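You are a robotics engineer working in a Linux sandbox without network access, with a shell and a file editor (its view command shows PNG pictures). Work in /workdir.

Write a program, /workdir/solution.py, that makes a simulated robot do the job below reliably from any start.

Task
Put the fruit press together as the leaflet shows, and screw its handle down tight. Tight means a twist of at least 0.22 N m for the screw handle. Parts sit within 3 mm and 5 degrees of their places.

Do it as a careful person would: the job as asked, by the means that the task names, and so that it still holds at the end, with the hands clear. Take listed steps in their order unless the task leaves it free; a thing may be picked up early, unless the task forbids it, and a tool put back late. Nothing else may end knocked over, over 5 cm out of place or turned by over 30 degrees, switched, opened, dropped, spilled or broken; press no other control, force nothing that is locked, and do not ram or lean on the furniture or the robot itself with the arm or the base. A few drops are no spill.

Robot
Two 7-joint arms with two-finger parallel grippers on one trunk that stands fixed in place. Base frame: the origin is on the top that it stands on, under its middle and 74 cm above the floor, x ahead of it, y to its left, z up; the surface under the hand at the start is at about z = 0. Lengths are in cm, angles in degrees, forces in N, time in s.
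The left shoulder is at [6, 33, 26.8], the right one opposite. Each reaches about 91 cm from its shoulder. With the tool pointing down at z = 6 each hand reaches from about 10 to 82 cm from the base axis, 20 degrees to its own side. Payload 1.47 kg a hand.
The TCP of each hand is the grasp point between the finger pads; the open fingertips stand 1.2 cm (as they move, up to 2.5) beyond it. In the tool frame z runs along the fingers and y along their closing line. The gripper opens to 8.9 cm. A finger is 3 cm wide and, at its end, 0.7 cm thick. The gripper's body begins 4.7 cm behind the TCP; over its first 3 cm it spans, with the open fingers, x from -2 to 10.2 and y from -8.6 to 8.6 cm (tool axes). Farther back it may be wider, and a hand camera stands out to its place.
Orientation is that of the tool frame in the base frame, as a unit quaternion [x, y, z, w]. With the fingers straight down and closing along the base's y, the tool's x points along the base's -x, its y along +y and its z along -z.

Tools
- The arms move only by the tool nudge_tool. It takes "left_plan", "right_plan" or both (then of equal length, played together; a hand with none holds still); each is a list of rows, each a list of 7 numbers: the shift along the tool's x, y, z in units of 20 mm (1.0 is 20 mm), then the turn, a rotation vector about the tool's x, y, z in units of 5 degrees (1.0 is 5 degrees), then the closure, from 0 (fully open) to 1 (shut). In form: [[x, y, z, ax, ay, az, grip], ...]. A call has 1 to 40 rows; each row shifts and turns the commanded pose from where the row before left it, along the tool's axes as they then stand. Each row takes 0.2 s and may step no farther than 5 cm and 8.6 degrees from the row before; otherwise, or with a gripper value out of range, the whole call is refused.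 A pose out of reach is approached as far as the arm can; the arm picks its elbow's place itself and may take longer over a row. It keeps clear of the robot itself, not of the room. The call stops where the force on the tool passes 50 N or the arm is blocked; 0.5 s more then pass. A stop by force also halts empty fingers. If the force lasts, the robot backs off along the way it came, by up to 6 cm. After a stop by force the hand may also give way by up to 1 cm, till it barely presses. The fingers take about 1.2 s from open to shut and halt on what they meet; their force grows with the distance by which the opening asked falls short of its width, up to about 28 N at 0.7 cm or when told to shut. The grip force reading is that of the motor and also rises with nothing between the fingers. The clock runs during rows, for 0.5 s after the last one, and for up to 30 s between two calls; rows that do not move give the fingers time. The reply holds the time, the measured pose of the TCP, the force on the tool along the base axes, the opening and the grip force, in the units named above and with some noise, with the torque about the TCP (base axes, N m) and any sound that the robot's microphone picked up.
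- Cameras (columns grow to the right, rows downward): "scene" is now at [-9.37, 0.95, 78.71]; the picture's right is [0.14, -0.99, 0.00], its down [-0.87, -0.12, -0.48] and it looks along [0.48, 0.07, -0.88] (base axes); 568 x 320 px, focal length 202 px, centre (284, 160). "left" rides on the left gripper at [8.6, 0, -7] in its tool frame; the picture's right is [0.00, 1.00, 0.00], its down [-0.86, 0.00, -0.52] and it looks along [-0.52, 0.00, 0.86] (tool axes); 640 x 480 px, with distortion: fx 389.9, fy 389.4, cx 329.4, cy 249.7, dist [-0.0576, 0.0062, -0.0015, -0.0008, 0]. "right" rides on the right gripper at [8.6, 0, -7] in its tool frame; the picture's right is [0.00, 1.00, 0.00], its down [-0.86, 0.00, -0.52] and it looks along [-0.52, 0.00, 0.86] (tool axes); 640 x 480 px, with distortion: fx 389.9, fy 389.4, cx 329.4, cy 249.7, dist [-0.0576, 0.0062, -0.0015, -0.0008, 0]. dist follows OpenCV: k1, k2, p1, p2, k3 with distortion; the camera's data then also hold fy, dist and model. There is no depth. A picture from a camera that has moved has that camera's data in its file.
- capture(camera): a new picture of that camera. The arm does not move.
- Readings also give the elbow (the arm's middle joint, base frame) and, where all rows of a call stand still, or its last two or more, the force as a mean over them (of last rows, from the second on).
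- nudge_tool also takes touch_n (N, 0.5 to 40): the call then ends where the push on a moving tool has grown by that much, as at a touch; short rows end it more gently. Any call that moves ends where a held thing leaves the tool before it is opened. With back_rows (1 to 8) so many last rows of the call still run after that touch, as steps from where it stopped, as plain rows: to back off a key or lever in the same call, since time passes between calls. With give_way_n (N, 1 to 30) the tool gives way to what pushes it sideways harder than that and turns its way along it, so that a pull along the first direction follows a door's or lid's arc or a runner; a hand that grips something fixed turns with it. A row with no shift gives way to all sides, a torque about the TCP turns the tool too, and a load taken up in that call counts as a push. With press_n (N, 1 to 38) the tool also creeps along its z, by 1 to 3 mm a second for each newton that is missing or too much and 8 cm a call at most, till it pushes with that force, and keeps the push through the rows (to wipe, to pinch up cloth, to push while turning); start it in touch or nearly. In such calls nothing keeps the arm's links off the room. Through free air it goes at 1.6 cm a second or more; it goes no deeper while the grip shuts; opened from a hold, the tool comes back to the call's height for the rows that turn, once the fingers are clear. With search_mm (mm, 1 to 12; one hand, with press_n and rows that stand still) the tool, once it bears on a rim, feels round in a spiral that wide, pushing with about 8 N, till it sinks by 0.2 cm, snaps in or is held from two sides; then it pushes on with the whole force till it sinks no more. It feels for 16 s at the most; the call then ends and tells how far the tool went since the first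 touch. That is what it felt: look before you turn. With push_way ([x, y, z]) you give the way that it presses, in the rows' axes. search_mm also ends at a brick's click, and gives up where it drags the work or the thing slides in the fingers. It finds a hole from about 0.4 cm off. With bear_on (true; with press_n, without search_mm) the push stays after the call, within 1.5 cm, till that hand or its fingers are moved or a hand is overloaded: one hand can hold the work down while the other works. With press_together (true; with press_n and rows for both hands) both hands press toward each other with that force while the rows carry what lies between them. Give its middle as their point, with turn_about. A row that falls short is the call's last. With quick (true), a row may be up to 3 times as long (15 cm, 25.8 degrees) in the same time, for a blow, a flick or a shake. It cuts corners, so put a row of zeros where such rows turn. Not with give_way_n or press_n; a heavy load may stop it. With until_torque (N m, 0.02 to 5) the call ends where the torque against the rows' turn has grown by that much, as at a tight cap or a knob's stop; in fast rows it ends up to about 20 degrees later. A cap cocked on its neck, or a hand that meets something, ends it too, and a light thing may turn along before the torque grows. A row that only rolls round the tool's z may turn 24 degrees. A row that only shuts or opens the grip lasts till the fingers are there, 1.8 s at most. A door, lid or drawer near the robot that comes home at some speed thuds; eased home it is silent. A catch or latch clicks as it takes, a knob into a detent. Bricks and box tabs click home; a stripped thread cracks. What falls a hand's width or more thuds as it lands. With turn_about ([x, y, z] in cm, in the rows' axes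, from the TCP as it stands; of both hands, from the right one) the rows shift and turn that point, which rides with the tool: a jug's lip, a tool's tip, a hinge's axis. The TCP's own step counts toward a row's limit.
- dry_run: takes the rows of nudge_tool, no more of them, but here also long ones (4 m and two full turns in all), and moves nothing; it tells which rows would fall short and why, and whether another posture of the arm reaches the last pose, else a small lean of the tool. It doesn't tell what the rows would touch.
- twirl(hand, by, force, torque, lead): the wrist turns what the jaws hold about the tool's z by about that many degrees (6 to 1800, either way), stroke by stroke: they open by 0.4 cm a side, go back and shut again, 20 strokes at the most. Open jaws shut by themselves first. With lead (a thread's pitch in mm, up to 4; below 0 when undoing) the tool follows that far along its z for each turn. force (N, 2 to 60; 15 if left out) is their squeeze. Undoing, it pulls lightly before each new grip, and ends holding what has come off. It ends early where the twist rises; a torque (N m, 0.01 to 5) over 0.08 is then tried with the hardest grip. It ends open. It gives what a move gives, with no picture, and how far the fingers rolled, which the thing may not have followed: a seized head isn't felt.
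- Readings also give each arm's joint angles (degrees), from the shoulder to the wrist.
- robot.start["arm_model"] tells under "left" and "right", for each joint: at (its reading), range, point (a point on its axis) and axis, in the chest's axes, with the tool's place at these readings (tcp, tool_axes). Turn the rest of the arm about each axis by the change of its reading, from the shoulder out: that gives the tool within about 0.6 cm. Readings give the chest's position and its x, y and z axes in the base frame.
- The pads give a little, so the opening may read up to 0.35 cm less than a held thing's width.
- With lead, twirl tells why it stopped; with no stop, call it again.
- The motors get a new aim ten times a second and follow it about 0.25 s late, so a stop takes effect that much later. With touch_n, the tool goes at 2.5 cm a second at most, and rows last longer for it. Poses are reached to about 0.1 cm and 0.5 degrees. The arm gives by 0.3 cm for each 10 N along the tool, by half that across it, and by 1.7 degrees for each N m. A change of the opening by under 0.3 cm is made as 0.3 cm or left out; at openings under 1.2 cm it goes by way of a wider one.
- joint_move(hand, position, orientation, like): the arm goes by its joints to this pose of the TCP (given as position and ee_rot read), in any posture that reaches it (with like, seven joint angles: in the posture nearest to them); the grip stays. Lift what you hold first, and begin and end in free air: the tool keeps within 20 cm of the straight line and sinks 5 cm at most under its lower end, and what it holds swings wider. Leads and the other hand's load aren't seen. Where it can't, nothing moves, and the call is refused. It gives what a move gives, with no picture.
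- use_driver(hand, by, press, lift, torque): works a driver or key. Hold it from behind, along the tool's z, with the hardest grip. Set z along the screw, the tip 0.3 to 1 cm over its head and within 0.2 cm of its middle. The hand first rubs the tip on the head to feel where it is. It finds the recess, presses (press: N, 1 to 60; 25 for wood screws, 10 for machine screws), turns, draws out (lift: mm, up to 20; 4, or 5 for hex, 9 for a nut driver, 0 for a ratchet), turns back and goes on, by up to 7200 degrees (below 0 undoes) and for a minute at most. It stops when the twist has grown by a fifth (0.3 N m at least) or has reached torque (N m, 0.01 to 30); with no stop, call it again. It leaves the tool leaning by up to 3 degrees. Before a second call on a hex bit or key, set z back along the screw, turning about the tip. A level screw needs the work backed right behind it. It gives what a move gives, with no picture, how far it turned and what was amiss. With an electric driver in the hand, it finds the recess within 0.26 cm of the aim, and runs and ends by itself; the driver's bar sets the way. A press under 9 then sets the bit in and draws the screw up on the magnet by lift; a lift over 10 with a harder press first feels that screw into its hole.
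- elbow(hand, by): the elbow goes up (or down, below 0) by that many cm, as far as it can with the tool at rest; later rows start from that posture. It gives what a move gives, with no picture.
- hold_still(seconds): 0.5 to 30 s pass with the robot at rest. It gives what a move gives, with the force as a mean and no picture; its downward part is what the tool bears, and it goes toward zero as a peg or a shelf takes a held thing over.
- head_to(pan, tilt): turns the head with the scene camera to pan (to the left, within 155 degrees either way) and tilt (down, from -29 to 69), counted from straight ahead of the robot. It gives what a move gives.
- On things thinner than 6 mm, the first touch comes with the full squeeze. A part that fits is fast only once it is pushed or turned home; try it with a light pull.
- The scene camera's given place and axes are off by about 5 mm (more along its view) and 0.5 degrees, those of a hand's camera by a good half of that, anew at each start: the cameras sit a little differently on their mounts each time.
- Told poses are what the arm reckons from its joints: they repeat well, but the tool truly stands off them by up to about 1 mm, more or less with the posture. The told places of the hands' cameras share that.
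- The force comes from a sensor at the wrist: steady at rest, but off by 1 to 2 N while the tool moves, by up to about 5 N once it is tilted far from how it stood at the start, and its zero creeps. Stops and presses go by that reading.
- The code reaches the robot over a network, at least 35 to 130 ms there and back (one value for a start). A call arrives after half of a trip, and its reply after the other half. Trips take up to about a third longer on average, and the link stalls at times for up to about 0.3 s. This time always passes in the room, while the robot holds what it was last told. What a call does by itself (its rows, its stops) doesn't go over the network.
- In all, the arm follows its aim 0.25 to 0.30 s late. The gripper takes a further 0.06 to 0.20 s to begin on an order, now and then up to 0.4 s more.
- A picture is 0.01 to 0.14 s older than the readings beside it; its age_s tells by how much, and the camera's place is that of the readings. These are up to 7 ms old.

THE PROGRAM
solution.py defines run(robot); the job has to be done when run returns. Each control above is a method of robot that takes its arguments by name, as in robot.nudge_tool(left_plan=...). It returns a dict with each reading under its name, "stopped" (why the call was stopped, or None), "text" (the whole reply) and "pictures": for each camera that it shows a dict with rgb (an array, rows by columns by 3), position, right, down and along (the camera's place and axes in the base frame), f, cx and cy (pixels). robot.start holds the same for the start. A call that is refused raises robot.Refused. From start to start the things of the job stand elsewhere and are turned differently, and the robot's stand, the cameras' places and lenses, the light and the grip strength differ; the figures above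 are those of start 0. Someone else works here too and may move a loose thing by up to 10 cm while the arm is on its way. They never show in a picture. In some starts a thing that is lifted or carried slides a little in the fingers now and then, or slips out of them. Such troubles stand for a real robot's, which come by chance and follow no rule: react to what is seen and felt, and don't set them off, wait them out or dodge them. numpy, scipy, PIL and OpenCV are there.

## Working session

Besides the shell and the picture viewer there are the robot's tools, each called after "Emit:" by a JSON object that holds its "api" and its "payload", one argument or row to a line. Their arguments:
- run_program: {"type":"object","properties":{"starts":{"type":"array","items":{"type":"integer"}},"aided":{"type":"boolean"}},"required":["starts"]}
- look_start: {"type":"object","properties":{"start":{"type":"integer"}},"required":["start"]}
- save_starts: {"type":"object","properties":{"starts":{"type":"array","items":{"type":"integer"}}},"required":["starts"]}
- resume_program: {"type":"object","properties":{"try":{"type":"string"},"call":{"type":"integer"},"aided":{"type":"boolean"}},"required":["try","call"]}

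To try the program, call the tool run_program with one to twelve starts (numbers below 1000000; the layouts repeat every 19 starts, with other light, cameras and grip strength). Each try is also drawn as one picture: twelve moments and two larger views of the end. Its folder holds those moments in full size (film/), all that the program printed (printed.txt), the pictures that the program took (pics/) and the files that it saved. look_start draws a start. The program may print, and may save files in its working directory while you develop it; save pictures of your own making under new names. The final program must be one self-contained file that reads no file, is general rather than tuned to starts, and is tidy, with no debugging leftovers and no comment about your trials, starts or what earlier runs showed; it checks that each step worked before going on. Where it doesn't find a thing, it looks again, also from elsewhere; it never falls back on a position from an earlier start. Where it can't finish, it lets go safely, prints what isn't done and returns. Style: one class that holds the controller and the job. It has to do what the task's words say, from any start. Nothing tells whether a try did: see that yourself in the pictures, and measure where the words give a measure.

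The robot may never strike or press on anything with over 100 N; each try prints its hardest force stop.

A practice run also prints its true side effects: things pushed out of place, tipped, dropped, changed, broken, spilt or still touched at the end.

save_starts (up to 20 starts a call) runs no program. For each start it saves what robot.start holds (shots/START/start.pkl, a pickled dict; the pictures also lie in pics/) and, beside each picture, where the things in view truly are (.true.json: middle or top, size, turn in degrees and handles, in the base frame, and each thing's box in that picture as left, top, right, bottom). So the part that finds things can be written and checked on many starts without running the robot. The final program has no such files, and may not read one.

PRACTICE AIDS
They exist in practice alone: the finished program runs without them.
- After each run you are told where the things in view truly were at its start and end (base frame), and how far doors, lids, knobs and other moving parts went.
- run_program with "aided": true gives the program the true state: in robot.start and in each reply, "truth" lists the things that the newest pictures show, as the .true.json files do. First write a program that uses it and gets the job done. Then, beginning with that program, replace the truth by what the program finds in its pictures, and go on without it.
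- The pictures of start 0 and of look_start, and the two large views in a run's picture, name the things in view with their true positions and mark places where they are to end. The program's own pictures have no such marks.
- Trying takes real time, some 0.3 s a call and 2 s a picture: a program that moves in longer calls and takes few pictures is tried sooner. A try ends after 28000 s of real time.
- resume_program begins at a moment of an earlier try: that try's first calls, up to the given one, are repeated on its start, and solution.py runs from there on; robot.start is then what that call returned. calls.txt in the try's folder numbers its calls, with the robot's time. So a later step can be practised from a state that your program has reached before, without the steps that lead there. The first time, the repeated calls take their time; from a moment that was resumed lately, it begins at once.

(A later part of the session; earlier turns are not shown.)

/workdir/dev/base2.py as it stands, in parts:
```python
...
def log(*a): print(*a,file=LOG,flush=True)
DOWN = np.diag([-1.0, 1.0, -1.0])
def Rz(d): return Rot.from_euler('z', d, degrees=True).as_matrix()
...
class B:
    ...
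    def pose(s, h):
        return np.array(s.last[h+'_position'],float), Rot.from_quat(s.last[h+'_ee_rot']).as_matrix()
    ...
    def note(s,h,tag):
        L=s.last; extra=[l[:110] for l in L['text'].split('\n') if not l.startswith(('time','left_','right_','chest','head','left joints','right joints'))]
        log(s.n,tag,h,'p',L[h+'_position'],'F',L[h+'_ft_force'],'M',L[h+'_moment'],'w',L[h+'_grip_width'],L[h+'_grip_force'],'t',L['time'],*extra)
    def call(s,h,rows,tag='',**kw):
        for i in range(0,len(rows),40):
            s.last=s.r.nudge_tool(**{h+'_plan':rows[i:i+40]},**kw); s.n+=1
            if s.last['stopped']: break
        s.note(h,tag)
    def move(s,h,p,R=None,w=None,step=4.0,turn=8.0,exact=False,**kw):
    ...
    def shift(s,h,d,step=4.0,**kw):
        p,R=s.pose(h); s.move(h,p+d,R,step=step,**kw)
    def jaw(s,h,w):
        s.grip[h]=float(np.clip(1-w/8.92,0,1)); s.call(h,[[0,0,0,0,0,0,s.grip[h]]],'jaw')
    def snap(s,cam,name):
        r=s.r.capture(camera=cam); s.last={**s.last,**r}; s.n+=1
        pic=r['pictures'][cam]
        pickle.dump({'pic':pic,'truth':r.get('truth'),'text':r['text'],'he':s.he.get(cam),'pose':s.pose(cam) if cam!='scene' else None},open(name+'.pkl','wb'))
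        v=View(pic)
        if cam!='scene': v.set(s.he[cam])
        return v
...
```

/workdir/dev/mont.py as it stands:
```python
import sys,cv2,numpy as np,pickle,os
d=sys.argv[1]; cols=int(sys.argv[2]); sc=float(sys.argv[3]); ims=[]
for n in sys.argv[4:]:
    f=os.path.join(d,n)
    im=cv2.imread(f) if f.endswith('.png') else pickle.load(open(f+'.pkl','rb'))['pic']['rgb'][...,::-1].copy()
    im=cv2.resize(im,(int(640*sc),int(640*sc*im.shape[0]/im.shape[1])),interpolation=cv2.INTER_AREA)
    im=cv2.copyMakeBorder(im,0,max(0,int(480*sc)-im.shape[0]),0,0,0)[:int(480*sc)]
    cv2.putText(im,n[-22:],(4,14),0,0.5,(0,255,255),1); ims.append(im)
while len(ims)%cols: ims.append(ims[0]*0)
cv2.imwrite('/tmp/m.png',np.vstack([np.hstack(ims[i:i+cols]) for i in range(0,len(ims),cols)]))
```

View /tmp/m.png

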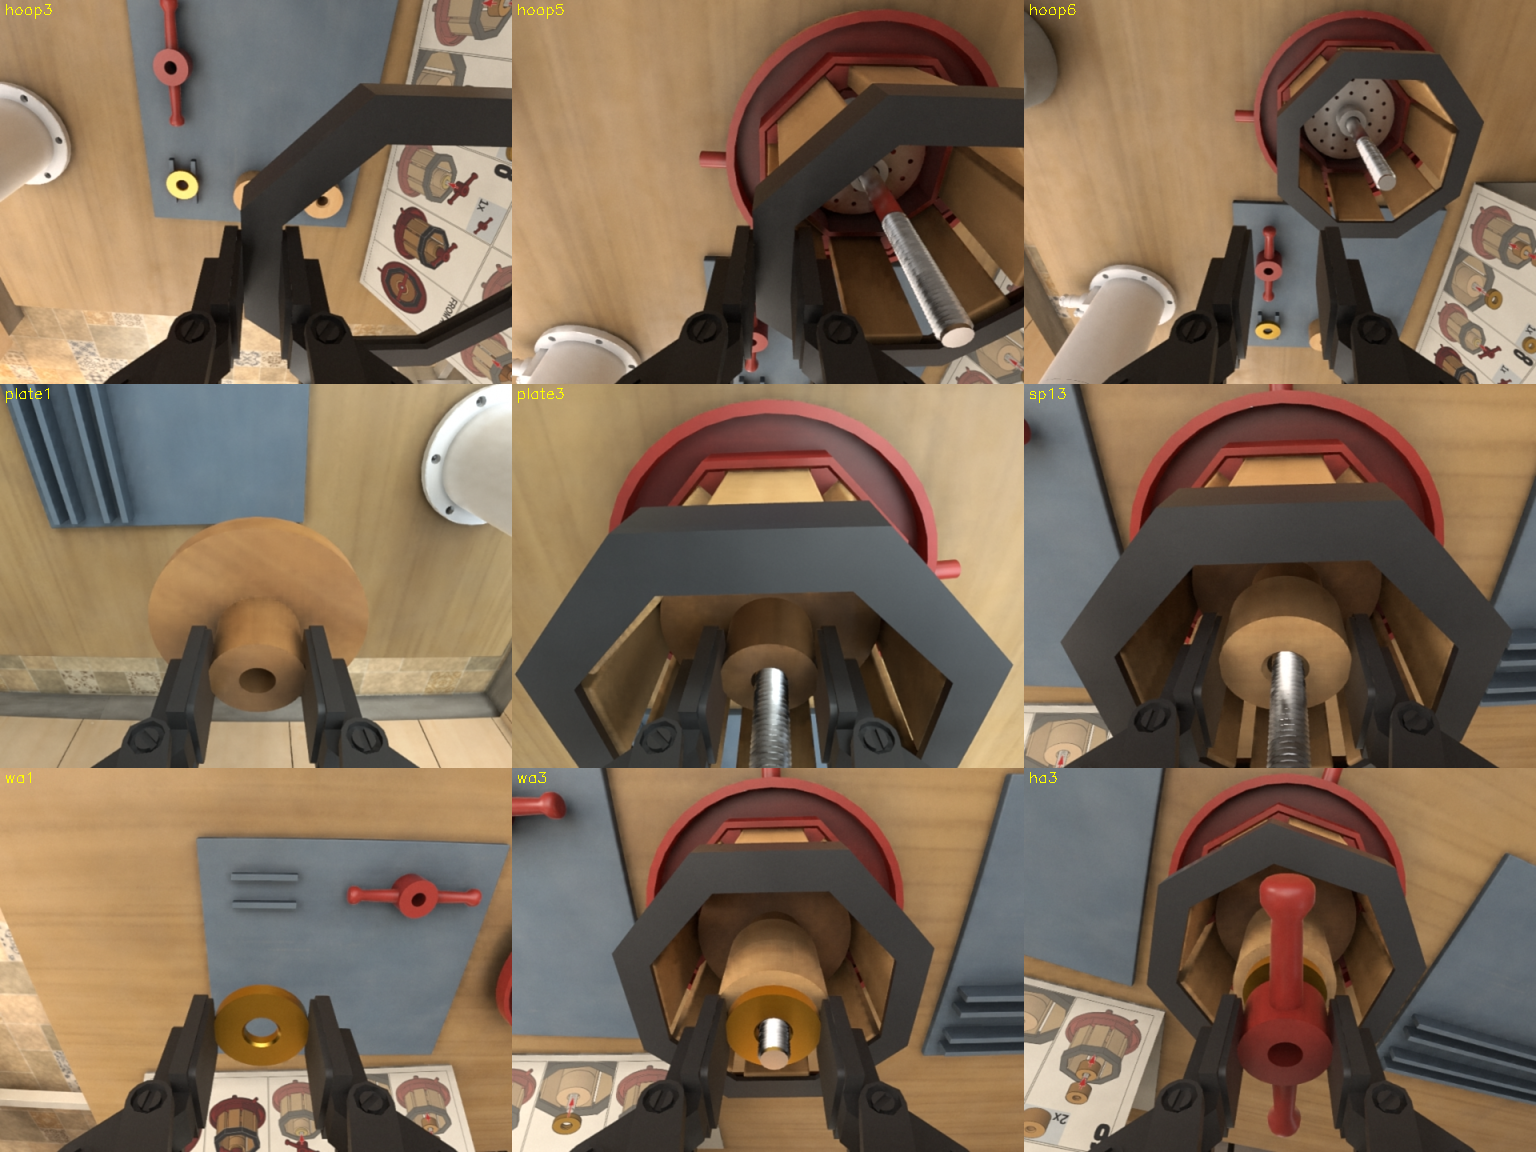

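```bash
cd /workdir; tail -2 runs/005_start3/calls.txt
cat > dev/e5.py <<'EOF'
def run(robot):
    b=B(robot); L,Rt='left','right'
    b.grip[Rt]=1.0
    c=np.array([33.40,-4.20,0])
    def roll(deg,**kw):
        n=int(np.ceil(abs(deg)/10)); b.call(Rt,[[0,0,0,0,0,deg/n/5,b.grip[Rt]]]*n,f'roll{deg}',**kw)
        t=[x for x in b.last['truth'] if 'handle' in x['name'] or 'base' in x['name']]
        log('    ',[(x['centre'],x['yaw'],x['tilt']) for x in t], b.last['right_joint angles'][6], np.degrees(np.arctan2(b.pose(Rt)[1][1,1],b.pose(Rt)[1][0,1]))-90)
    b.move(Rt,c+18.85*Z,Rz(20)@DOWN)
    for k in range(5):
        for j in range(2):
            roll(90,press_n=5,until_torque=0.4)
            if b.last['stopped']: break
        b.snap(Rt,f's{k}')
        if b.last['stopped']: break
        z=b.pose(Rt)[0][2]
        b.jaw(Rt,5.0); b.shift(Rt,2.5*Z); b.move(Rt,c+(z+2.5)*Z,Rz(-70)@DOWN);b.move(Rt,c+(z+2.5)*Z,Rz(20)@DOWN); b.snap(Rt,f't{k}'); b.move(Rt,c+z*Z,Rz(20)@DOWN); b.jaw(Rt,0)
    b.last=robot.hold_still(seconds=1); b.note(Rt,'hold')
    for k in range(6):
        roll(3)
        if abs(b.last['right_moment'][2])>0.6: break
    b.jaw(Rt,5.0); b.shift(Rt,8*Z); b.snap(Rt,'end')
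EOF
cat dev/vis.py dev/base2.py dev/e5.py > solution.py
```

```text
264 367.0 s nudge_tool
265 367.1 s capture
```

Emit:
{"api": "resume_program", "payload": {
  "try": "005_start3",
  "call": 265,
  "aided": true
}}

```text
start 3: the program ran to its end; ended at 455 s after 61 calls; force stops 0; side effects: none; picture: runs/006_start3/film.png
truly, at the start (base frame, cm): fruit press base middle [32.4, -4.2, 8.2], turned -88.0 degrees; basket stave middle [41.4, 35.6, 5.8], turned -89.0 degrees; basket stave middle [41.6, 29.0, 5.8], turned -89.0 degrees; basket stave middle [41.7, 22.4, 5.8], turned -89.0 degrees; basket stave middle [41.8, 15.8, 5.8], turned -89.0 degrees; basket stave middle [46.4, 35.7, 5.8], turned -89.0 degrees; basket stave middle [46.5, 29.1, 5.8], turned -89.0 degrees; basket stave middle [46.7, 22.5, 5.8], turned -89.0 degrees; basket stave middle [46.8, 15.9, 5.8], turned -89.0 degrees; basket hoop middle [41.3, -27.3, 1.7], turned -87.0 degrees; sieve disc middle [30.8, 18.7, 2.0], turned -89.0 degrees; pressing plate middle [27.7, 37.3, 2.8], turned 145.0 degrees; spacer block middle [43.1, -38.0, 2.1], turned -90.0 degrees; spacer block middle [34.8, -38.0, 2.1], turned -90.0 degrees; thrust washer middle [26.1, -37.5, 1.9], turned -90.0 degrees; screw handle middle [26.1, -24.0, 2.0], turned -90.0 degrees
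truly, at the end (base frame, cm): fruit press base middle [32.5, -4.2, 8.2], turned -88.0 degrees; basket stave middle [27.8, -4.4, 7.6], turned -88.0 degrees; basket stave middle [37.5, -8.0, 7.6], turned -133.0 degrees; basket stave middle [29.6, -8.3, 7.6], turned -43.0 degrees; basket stave middle [33.6, -9.8, 7.6], turned -178.0 degrees; basket stave middle [33.2, 1.4, 7.6], turned -178.0 degrees; basket stave middle [37.2, -0.1, 7.6], turned -43.0 degrees; basket stave middle [29.3, -0.4, 7.6], turned -133.0 degrees; basket stave middle [39.0, -4.0, 7.6], turned -88.0 degrees; basket hoop middle [33.5, -4.2, 12.1], turned -88.0 degrees; pressing plate middle [33.5, -4.2, 7.0], turned 147.0 degrees; spacer block middle [33.4, -4.3, 10.3], turned -90.0 degrees; spacer block middle [33.3, -4.3, 12.9], turned -86.0 degrees; thrust washer middle [33.4, -4.2, 14.5], turned -84.0 degrees; screw handle middle [33.4, -4.2, 16.6], turned -178.0 degrees; stave rack middle [36.5, 25.6, 1.3], turned -89.0 degrees
```

```bash
cd /workdir; d=$(ls -d runs/* | tail -1); grep -v " move " $d/log.txt | cut -c1-240
```

```text
2 roll90 right p [33.41, -4.3, 18.9] F [-1.6, -2.1, 4.6] M [-0.08, 0.08, 0.04] w 3.4 27.6 t 370.4
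     [([32.5, -4.2, 8.2], -88.0, 0), ([33.4, -4.2, 17.0], -70.0, 0)] -53.8 -69.89041257773553
3 roll90 right p [33.22, -4.21, 18.83] F [-5.4, 0.2, 3.0] M [0.02, 0.1, 0.02] w 3.4 27.8 t 372.8
     [([32.5, -4.2, 8.2], -88.0, 0), ([33.4, -4.2, 17.0], -160.0, 0)] 31.7 -159.71859258974368
5 jaw right p [33.22, -4.21, 18.83] F [0.2, 0.3, -0.5] M [-0.02, 0.03, -0.02] w 4.97 0.1 t 374.5
11 jaw right p [33.42, -4.11, 18.86] F [-0.3, 2.7, -0.3] M [0.01, 0.06, 0.01] w 3.4 28.3 t 383.6
12 roll90 right p [33.38, -4.16, 18.82] F [-2.3, 0.7, 5.3] M [0.04, 0.03, 0.03] w 3.4 27.8 t 386.0
     [([32.5, -4.2, 8.2], -88.0, 0), ([33.4, -4.2, 16.9], 110.0, 0)] -55.8 -70.04974655908272
13 roll90 right p [33.31, -4.16, 18.77] F [-4.3, 0.5, 6.2] M [-0.13, 0.09, 0.02] w 3.4 27.9 t 388.4
     [([32.5, -4.2, 8.2], -88.0, 0), ([33.4, -4.2, 16.9], 21.0, 0)] 30.8 -159.85131482059285
15 jaw right p [33.31, -4.16, 18.76] F [0.3, 0.2, -0.2] M [-0.02, 0.04, -0.01] w 4.97 0.1 t 390.1
21 jaw right p [33.32, -4.15, 18.8] F [-0.4, 2.8, 0.0] M [-0.01, 0.03, 0.01] w 3.4 28.1 t 399.1
22 roll90 right p [33.36, -4.1, 18.78] F [-2.1, 0.7, 5.8] M [-0.02, 0.13, 0.0] w 3.4 28.0 t 401.5
     [([32.5, -4.2, 8.2], -88.0, 0), ([33.4, -4.2, 16.8], -70.0, 0)] -57.5 -70.20915807403844
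23 roll90 right p [33.42, -4.13, 18.7] F [0.3, 0.9, 4.8] M [0.11, 0.1, 0.03] w 3.4 27.4 t 403.9
     [([32.5, -4.2, 8.2], -88.0, 0), ([33.4, -4.2, 16.8], -159.0, 0)] 29.7 -159.96428739619438
25 jaw right p [33.42, -4.13, 18.7] F [0.2, 0.2, -0.2] M [-0.03, 0.02, 0.0] w 4.97 0.2 t 405.6
31 jaw right p [33.37, -4.12, 18.67] F [-0.6, 2.7, -0.3] M [-0.01, 0.02, 0.02] w 3.4 27.5 t 414.7
32 roll90 right p [33.37, -4.12, 18.63] F [-2.2, 0.4, 5.6] M [0.06, 0.08, 0.02] w 3.4 28.2 t 417.1
     [([32.5, -4.2, 8.2], -88.0, 0), ([33.4, -4.2, 16.7], 110.0, 0)] -58.2 -70.30313318321663
33 roll90 right p [33.38, -4.16, 18.57] F [-1.2, 2.6, 3.1] M [-0.04, 0.11, 0.03] w 3.4 27.9 t 419.5
     [([32.5, -4.2, 8.2], -88.0, 0), ([33.4, -4.2, 16.7], 21.0, 0)] 29.1 -160.076947282225
35 jaw right p [33.38, -4.16, 18.56] F [0.2, 0.1, 0.0] M [-0.01, 0.02, 0.0] w 4.97 0.0 t 421.2
41 jaw right p [33.36, -4.16, 18.55] F [-0.3, 3.1, -0.3] M [0.0, 0.03, 0.01] w 3.4 27.9 t 430.4
42 roll90 right p [33.36, -4.15, 18.51] F [-1.7, 0.9, 5.4] M [-0.05, 0.1, 0.03] w 3.4 27.6 t 432.8
     [([32.5, -4.2, 8.2], -88.0, 0), ([33.4, -4.2, 16.7], -70.0, 0)] -59.1 -70.3032948679529
43 roll90 right p [33.37, -4.15, 18.45] F [-1.4, 1.9, 3.8] M [-0.04, 0.04, 0.03] w 3.4 27.9 t 435.2
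     [([32.5, -4.2, 8.2], -88.0, 0), ([33.4, -4.2, 16.6], -160.0, 0)] 28.5 -160.18986101846355
45 jaw right p [33.37, -4.15, 18.45] F [0.2, 0.0, -0.2] M [0.02, 0.01, 0.0] w 4.97 0.0 t 436.9
51 jaw right p [33.33, -4.16, 18.53] F [-0.6, 2.5, -0.2] M [0.04, 0.01, 0.01] w 3.4 27.4 t 446.1
51 hold right p [33.33, -4.16, 18.53] F [-0.3, 2.5, -0.2] M [0.04, 0.05, 0.02] w 3.4 27.7 t 447.6
52 roll3 right p [33.33, -4.15, 18.53] F [-2.6, 0.1, 0.7] M [0.04, 0.05, 0.03] w 3.4 27.7 t 448.4
     [([32.5, -4.2, 8.2], -88.0, 0), ([33.4, -4.2, 16.6], -163.0, 0)] -145.6 17.24861028106298
53 roll3 right p [33.34, -4.15, 18.53] F [-2.9, 0.1, 0.5] M [0.05, 0.03, 0.02] w 3.4 28.0 t 449.2
     [([32.5, -4.2, 8.2], -88.0, 0), ([33.4, -4.2, 16.6], -166.0, 0)] -142.9 14.249852775746618
54 roll3 right p [33.33, -4.15, 18.52] F [-2.2, 0.1, 0.4] M [0.04, 0.06, -0.01] w 3.4 28.0 t 450.1
     [([32.5, -4.2, 8.2], -88.0, 0), ([33.4, -4.2, 16.6], -169.0, 0)] -139.4 10.908095591300608
55 roll3 right p [33.33, -4.14, 18.52] F [-2.5, 0.1, 0.4] M [0.03, 0.05, 0.04] w 3.4 27.6 t 450.9
     [([32.5, -4.2, 8.2], -88.0, 0), ([33.4, -4.2, 16.6], -172.0, 0)] -136.7 8.13862577868737
56 roll3 right p [33.33, -4.14, 18.52] F [-2.7, 0.2, 0.5] M [0.03, 0.05, 0.04] w 3.4 28.0 t 451.7
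     [([32.5, -4.2, 8.2], -88.0, 0), ([33.4, -4.2, 16.6], -175.0, 0)] -134.0 5.158082204425455
57 roll3 right p [33.33, -4.14, 18.52] F [-3.1, 0.1, 0.5] M [0.07, 0.04, 0.03] w 3.4 27.6 t 452.5
     [([32.5, -4.2, 8.2], -88.0, 0), ([33.4, -4.2, 16.6], -178.0, 0)] -131.0 2.061967418699524
58 jaw right p [33.38, -4.19, 18.51] F [0.5, -0.1, -0.2] M [0.02, 0.07, 0.0] w 4.97 0.0 t 453.7
```

```bash
cd /workdir; tail -1 runs/006_start3/calls.txt; cat > dev/e5.py <<'EOF'
def run(robot):
    b=B(robot); L,Rt='left','right'
    b.grip[Rt]=1-5/8.92
    c=np.array([33.40,-4.20,0])
    def roll(deg,st=10,**kw):
        n=int(np.ceil(abs(deg)/st)); b.call(Rt,[[0,0,0,0,0,deg/n/5,b.grip[Rt]]]*n,f'roll{deg}',**kw)
        t=[x for x in b.last['truth'] if 'handle' in x['name'] or 'base' in x['name']]
        log('    ',[(x['centre'],x['yaw'],x['tilt']) for x in t], b.last['right_joint angles'][6], np.degrees(np.arctan2(b.pose(Rt)[1][1,1],b.pose(Rt)[1][0,1]))-90)
    z=18.5
    b.move(Rt,c+z*Z,Rz(2)@DOWN); b.jaw(Rt,0)
    for k in range(10):
        roll(180,press_n=3,until_torque=0.25)
        if b.last['stopped']: break
        z=b.pose(Rt)[0][2]
        b.jaw(Rt,5.0); b.shift(Rt,2.5*Z); b.move(Rt,c+(z+2.5)*Z,Rz(-90)@DOWN);b.move(Rt,c+(z+2.5)*Z,Rz(2)@DOWN); b.move(Rt,c+z*Z,Rz(2)@DOWN); b.jaw(Rt,0)
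    b.last=robot.hold_still(seconds=1); b.note(Rt,'hold')
    for k in range(14):
        roll(3)
        if abs(b.last['right_moment'][2])>0.8: break
    b.snap(Rt,'tight')
    b.jaw(Rt,5.0); b.shift(Rt,8*Z); b.snap(Rt,'end')
EOF
cat dev/vis.py dev/base2.py dev/e5.py > solution.py
```

```text
326 454.8 s capture
```

Emit:
{"api": "resume_program", "payload": {
  "try": "006_start3",
  "call": 326,
  "aided": true
}}

```text
start 3: the program ran to its end; ended at 566 s after 64 calls; force stops 0; side effects: none; picture: runs/007_start3/film.png
truly, at the start (base frame, cm): fruit press base middle [32.4, -4.2, 8.2], turned -88.0 degrees; basket stave middle [41.4, 35.6, 5.8], turned -89.0 degrees; basket stave middle [41.6, 29.0, 5.8], turned -89.0 degrees; basket stave middle [41.7, 22.4, 5.8], turned -89.0 degrees; basket stave middle [41.8, 15.8, 5.8], turned -89.0 degrees; basket stave middle [46.4, 35.7, 5.8], turned -89.0 degrees; basket stave middle [46.5, 29.1, 5.8], turned -89.0 degrees; basket stave middle [46.7, 22.5, 5.8], turned -89.0 degrees; basket stave middle [46.8, 15.9, 5.8], turned -89.0 degrees; basket hoop middle [41.3, -27.3, 1.7], turned -87.0 degrees; sieve disc middle [30.8, 18.7, 2.0], turned -89.0 degrees; pressing plate middle [27.7, 37.3, 2.8], turned 145.0 degrees; spacer block middle [43.1, -38.0, 2.1], turned -90.0 degrees; spacer block middle [34.8, -38.0, 2.1], turned -90.0 degrees; thrust washer middle [26.1, -37.5, 1.9], turned -90.0 degrees; screw handle middle [26.1, -24.0, 2.0], turned -90.0 degrees
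truly, at the end (base frame, cm): fruit press base middle [32.5, -4.2, 8.2], turned -88.0 degrees; basket stave middle [27.8, -4.4, 7.6], turned -88.0 degrees; basket stave middle [37.4, -8.0, 7.6], turned -133.0 degrees; basket stave middle [29.6, -8.3, 7.6], turned -43.0 degrees; basket stave middle [33.6, -9.8, 7.6], turned -178.0 degrees; basket stave middle [33.2, 1.4, 7.6], turned -178.0 degrees; basket stave middle [37.2, -0.1, 7.6], turned -43.0 degrees; basket stave middle [29.3, -0.4, 7.6], turned -133.0 degrees; basket stave middle [39.0, -4.0, 7.6], turned -88.0 degrees; basket hoop middle [33.5, -4.2, 12.1], turned -88.0 degrees; pressing plate middle [33.5, -4.2, 7.0], turned 147.0 degrees; spacer block middle [33.4, -4.3, 10.3], turned -91.0 degrees; spacer block middle [33.3, -4.3, 12.9], turned -86.0 degrees; thrust washer middle [33.4, -4.2, 14.5], turned -84.0 degrees; screw handle middle [33.4, -4.2, 16.0], turned -7.0 degrees; stave rack middle [36.5, 25.6, 1.3], turned -89.0 degrees
```

```bash
cd /workdir; d=$(ls -d runs/* | tail -1); grep -v -E " move |jaw" $d/log.txt | cut -c1-240
```

```text
3 roll180 right p [33.37, -4.14, 18.33] F [-1.3, 2.3, 3.4] M [-0.07, 0.07, 0.03] w 3.4 27.8 t 461.7
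     [([32.5, -4.2, 8.2], -88.0, 0), ([33.4, -4.2, 16.5], 2.0, 0)] 45.6 -177.93758290543963
10 roll180 right p [33.35, -4.15, 18.29] F [-2.1, 3.2, 0.8] M [0.03, 0.09, 0.02] w 3.4 27.8 t 476.6
     [([32.5, -4.2, 8.2], -88.0, 0), ([33.4, -4.2, 16.4], -178.0, 0)] 44.4 -177.7084720336487
17 roll180 right p [33.35, -4.14, 18.21] F [-3.3, 1.2, 4.4] M [-0.02, 0.12, 0.03] w 3.4 27.9 t 491.3
     [([32.5, -4.2, 8.2], -88.0, 0), ([33.4, -4.2, 16.3], 2.0, 0)] 44.2 -177.9375746602241
24 roll180 right p [33.36, -4.16, 18.08] F [-2.8, 1.3, 2.6] M [-0.05, 0.05, 0.02] w 3.4 27.4 t 506.1
     [([32.5, -4.2, 8.2], -88.0, 0), ([33.4, -4.2, 16.3], -178.0, 0)] 44.2 -178.2811409984788
31 roll180 right p [33.4, -4.14, 18.08] F [-1.7, 1.4, 3.7] M [0.29, 0.07, 0.01] w 3.4 27.9 t 520.9
     [([32.5, -4.2, 8.2], -88.0, 0), ([33.4, -4.2, 16.2], 2.0, 0)] 43.1 -178.05236595143077
38 roll180 right p [33.35, -4.17, 18.02] F [-2.7, 2.0, 2.4] M [0.0, 0.03, 0.02] w 3.4 28.3 t 535.6
     [([32.5, -4.2, 8.2], -88.0, 0), ([33.4, -4.2, 16.1], -178.0, 0)] 42.3 -177.82278685353324
45 roll180 right p [33.38, -4.14, 18.01] F [-0.1, 1.2, 0.2] M [0.02, -0.02, 0.11] w 3.4 28.1 t 550.8 stopped in row 18 (right hand): the torque grew by the amount asked; the commanded pose is now the measured on
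     [([32.5, -4.2, 8.2], -88.0, 0), ([33.4, -4.2, 16.0], 2.0, 0)] 41.5 -177.5942934628274
45 hold right p [33.38, -4.14, 18.01] F [0.5, 0.9, -0.2] M [0.1, 0.0, 0.0] w 3.4 27.7 t 552.4
46 roll3 right p [33.37, -4.14, 18.0] F [0.2, -0.1, -0.2] M [-0.01, 0.0, 0.31] w 3.4 28.0 t 553.2
     [([32.5, -4.2, 8.2], -88.0, 0), ([33.4, -4.2, 16.0], 0.0, 0)] 44.0 -180.11493437499718
47 roll3 right p [33.37, -4.14, 18.0] F [0.1, 0.0, -0.4] M [0.0, 0.01, 0.26] w 3.4 28.4 t 554.0
     [([32.5, -4.2, 8.2], -88.0, 0), ([33.4, -4.2, 16.0], 0.0, 0)] 46.9 -183.09353889255172
48 roll3 right p [33.36, -4.13, 18.0] F [0.1, -0.2, -0.1] M [0.03, 0.01, 0.21] w 3.37 27.3 t 554.8
     [([32.5, -4.2, 8.2], -88.0, 0), ([33.4, -4.2, 16.0], 0.0, 0)] 50.0 -186.18840821035118
49 roll3 right p [33.36, -4.13, 18.0] F [0.2, 0.0, -0.4] M [0.03, 0.01, 0.15] w 3.37 27.9 t 555.5
     [([32.5, -4.2, 8.2], -88.0, 0), ([33.4, -4.2, 16.0], 0.0, 0)] 53.1 -189.40388069734175
50 roll3 right p [33.37, -4.13, 18.0] F [0.0, 0.1, -0.1] M [-0.01, -0.02, 0.06] w 3.31 28.0 t 556.3
     [([32.5, -4.2, 8.2], -88.0, 0), ([33.4, -4.2, 16.0], 0.0, 0)] 56.3 -192.743878917616
51 roll3 right p [33.36, -4.13, 18.0] F [0.0, -0.4, -0.3] M [0.05, -0.02, 0.35] w 3.28 27.7 t 557.1
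     [([32.5, -4.2, 8.2], -88.0, 0), ([33.4, -4.2, 16.0], 0.0, 0)] 58.6 -194.94671231786745
52 roll3 right p [33.35, -4.13, 18.0] F [0.0, -0.3, -0.4] M [0.01, -0.02, 0.37] w 3.28 27.9 t 557.9
     [([32.5, -4.2, 8.2], -88.0, 0), ([33.4, -4.2, 16.0], -2.0, 0)] 61.4 -197.83191559428911
53 roll3 right p [33.34, -4.12, 18.0] F [-0.2, -0.4, -0.2] M [0.04, -0.05, 0.45] w 3.28 27.9 t 558.7
     [([32.5, -4.2, 8.2], -88.0, 0), ([33.4, -4.2, 16.0], -5.0, 0)] 64.4 -200.86620757943018
54 roll3 right p [33.35, -4.12, 18.0] F [0.6, -0.2, -0.4] M [-0.02, -0.01, 0.51] w 3.31 27.8 t 559.5
     [([32.5, -4.2, 8.2], -88.0, 0), ([33.4, -4.2, 16.0], -7.0, 0)] 67.1 -203.54104607128858
55 roll3 right p [33.33, -4.11, 18.0] F [-0.3, -0.1, 0.0] M [-0.01, 0.02, 0.5] w 3.31 27.9 t 560.3
     [([32.5, -4.2, 8.2], -88.0, 0), ([33.4, -4.2, 16.0], -7.0, 0)] 70.2 -206.82224360544956
56 roll3 right p [33.31, -4.1, 17.97] F [-2.4, -0.5, 0.5] M [0.07, 0.0, 0.4] w 3.37 27.7 t 561.1
     [([32.5, -4.2, 8.2], -88.0, 0), ([33.4, -4.2, 16.0], -7.0, 0)] 73.3 -210.01789569393068
57 roll3 right p [33.38, -4.18, 17.98] F [-0.4, -1.2, -0.1] M [0.04, 0.01, 0.34] w 3.4 28.1 t 561.9
     [([32.5, -4.2, 8.2], -88.0, 0), ([33.4, -4.2, 16.0], -7.0, 0)] 76.3 -213.2447044278357
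58 roll3 right p [33.34, -4.15, 17.98] F [-0.9, 0.5, -0.2] M [0.0, 0.02, 0.32] w 3.4 28.2 t 562.7
     [([32.5, -4.2, 8.2], -88.0, 0), ([33.4, -4.2, 16.0], -7.0, 0)] 79.2 -216.10880118503485
59 roll3 right p [33.37, -4.17, 17.98] F [-0.1, -0.6, -0.3] M [0.05, -0.03, 0.28] w 3.4 28.1 t 563.5
     [([32.5, -4.2, 8.2], -88.0, 0), ([33.4, -4.2, 16.0], -7.0, 0)] 81.9 -218.8989545974752
```

```bash
cd /workdir
cat > dev/mot.py <<'EOF'
import time
LOG=open('log.txt','w')
def log(*a): print(*a,file=LOG,flush=True)
SIDE={'left':1,'right':-1}
DOWN = np.diag([-1.0, 1.0, -1.0])
def Rz(d): return Rot.from_euler('z', d, degrees=True).as_matrix()
def Ry(d): return Rot.from_euler('y', d, degrees=True).as_matrix()
CAM = np.array([8.6,0,-7.0]); ALONG=np.array([-0.516,0,0.8565]); Z=np.array([0,0,1.])
def tip(w): return 1.2+np.sqrt(5.5**2-(3.5465-(8.88-w)/2)**2)-4.204
def wrap(a): return (a+180)%360-180
def heading(R): return np.degrees(np.arctan2(-R[0,1],R[1,1]))
def az(h,p): return np.degrees(np.arctan2(p[1]-33*SIDE[h],p[0]-6))
class B:
    def __init__(s, robot):
        s.r = robot; s.last = robot.start; s.n=0; s.grip = {h: 0.0 for h in SIDE}
        s.aim={h:s.pose(h) for h in SIDE}; s.psi={}
        for h in SIDE:
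            p,R=s.aim[h]; j=s.last[h+'_joint angles'][6]+180; s.psi[h]=j+wrap(SIDE[h]*(heading(R)-az(h,p))-j)
    def pose(s, h): return np.array(s.last[h+'_position'],float), Rot.from_quat(s.last[h+'_ee_rot']).as_matrix()
    def plan(s,h,goals,step=4.0,turn=8.0):
        p0,R0=s.aim[h]; psi=s.psi[h]; rows=[]; sg=SIDE[h]
        for p1,R1 in goals:
            y0=heading(R0); d=wrap(heading(R1)-y0); new=psi+sg*(d-wrap(az(h,p1)-az(h,p0)))
            k=1 if new<-20 else -1 if new>355 else 0
            d+=sg*360*k; psi=new+360*k
            t0=Rz(-y0)@R0; rv=Rot.from_matrix(t0.T@Rz(-heading(R1))@R1).as_rotvec()
            n=max(1,int(np.ceil(np.linalg.norm(p1-p0)/step)))
            while True:
                Rs=[Rz(y0+d*i/n)@t0@Rot.from_rotvec(rv*i/n).as_matrix() for i in range(n+1)]
                tv=[Rot.from_matrix(a.T@b).as_rotvec(degrees=True) for a,b in zip(Rs,Rs[1:])]
                if max(map(np.linalg.norm,tv))<=turn: break
                n+=1
            rows+=[[*map(float,a.T@(p1-p0)/n/2),*map(float,t/5),s.grip[h]] for a,t in zip(Rs,tv)]
            p0,R0=p1,R1
        return rows,psi
    def dry(s,h,goals):
        return s.r.dry_run(**{h+'_plan':s.plan(h,goals,10,30)[0]})['text']
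    def move(s,h,*goals,w=None,step=4.0,**kw):
        if w is not None: s.grip[h]=float(np.clip(1-w/8.92,0,1))
        rows,psi=s.plan(h,goals,step)
        for i in range(0,len(rows),40):
            s.last=s.r.nudge_tool(**{h+'_plan':rows[i:i+40]},**kw); s.n+=1
            if s.last['stopped']: break
        L=s.last; p,R=s.pose(h); e=p-goals[-1][0]; er=Rot.from_matrix(R@goals[-1][1].T).as_rotvec(degrees=True)
        extra=[l[:150] for l in L['text'].split('\n') if not l.startswith(('time','left_','right_','chest','head','left joints','right joints'))]
        log(s.n,h,goals[-1][0],'psi',round(psi),'e',e,er,'J',L[h+'_joint angles'],'t',L['time'],*extra)
        if np.linalg.norm(e)>.5 or np.linalg.norm(er)>2:
            s.aim[h]=(p,R); j=L[h+'_joint angles'][6]+180; s.psi[h]=j+wrap(SIDE[h]*(heading(R)-az(h,p))-j)
        else: s.aim[h]=goals[-1]; s.psi[h]=psi
    def snap(s,cam,name):
        time.sleep(0.25)
        r=s.r.capture(camera=cam); s.last={**s.last,**r}; s.n+=1
        pickle.dump({'pic':r['pictures'][cam],'truth':r.get('truth'),'pose':s.pose(cam),'w':r[cam+'_grip_width']},open(name+'.pkl','wb'))
    def thing(s,name): return [t for t in s.r.start['truth'] if name in t['name']]
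    def viewpose(s,h,target,dist,psi,lean,side=0,ahead=0):
        R=Rz(az(h,target)+SIDE[h]*psi)@Ry(lean)@DOWN
        return np.array(target,float)-dist*(R@ALONG)-R@CAM+R[:,1]*side+np.cross(R[:,1],Z)*ahead,R
EOF
cat > dev/e6.py <<'EOF'
def run(robot):
    b=B(robot); L,Rt='left','right'
    pickle.dump(robot.start,open('start.pkl','wb'))
    t=b.thing('base')[0]; c=np.array(t['centre'])+Rz(t['yaw']+90)@[0.9,0,0]; c[2]=4.5
    def park(h):
        p=np.array([32,SIDE[h]*max(30,SIDE[h]*c[1]+34),30.]); b.move(h,(p,Rz(az(h,p)+SIDE[h]*60)@DOWN))
    park(Rt)
    for h in (L,Rt):
        for i,(psi,lean,side,ahead) in enumerate([(50,20,-10,0),(50,20,10,0),(130,-12,0,0),(210,20,0,6)]):
            p,R=b.viewpose(h,c,30,psi,lean,side,ahead); p[2]=max(p[2],21); b.move(h,(p,R)); b.snap(h,f'cal{h}{i}')
        if h==L:
            tg=c+[10,26,2]; b.move(h,b.viewpose(h,tg,34,100,20)); b.snap(h,'rack0')
            b.move(h,b.viewpose(h,tg,34,30,5)); b.snap(h,'rack1')
            tg=c+[-7,28,-3]; b.move(h,b.viewpose(h,tg,36,40,28)); b.snap(h,'survL')
            for nm in ('disc','plate'):
                for t in b.thing(nm):
                    q=np.array(t['centre'])
                    for psi,lean in [(90,0),(135,0),(180,0),(90,20),(135,-20),(180,-20),(45,25)]:
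                        R=Rz(az(h,q)+psi)@Ry(lean)@DOWN; g=[(q*[1,1,0]+22*Z,R),(q*[1,1,0]+12*Z,R)]
                        if t['centre'][0]<33 and 'every row' in b.dry(h,g):
                            b.move(h,*g,w=5.5); b.snap(h,nm); b.move(h,g[0]); break
            park(L)
    h=Rt
    b.move(h,b.viewpose(h,c+[1,-26,-2],32,30,25)); b.snap(h,'survR')
    for nm,z,w in (('hoop',14,8),('block',9,7),('washer',7.5,6),('handle',8.5,5.5)):
        for k,t in enumerate(b.thing(nm)):
            q=np.array(t['centre']); R=Rz(-90 if nm=='handle' else min(0,az(h,q)-20))@DOWN
            b.move(h,(q*[1,1,0]+14*Z,R),(q*[1,1,0]+z*Z,R),w=w); b.snap(h,f'{nm}{k}')
EOF
cat dev/vis.py dev/mot.py dev/e6.py > solution.py
```

```text
(no output)
```

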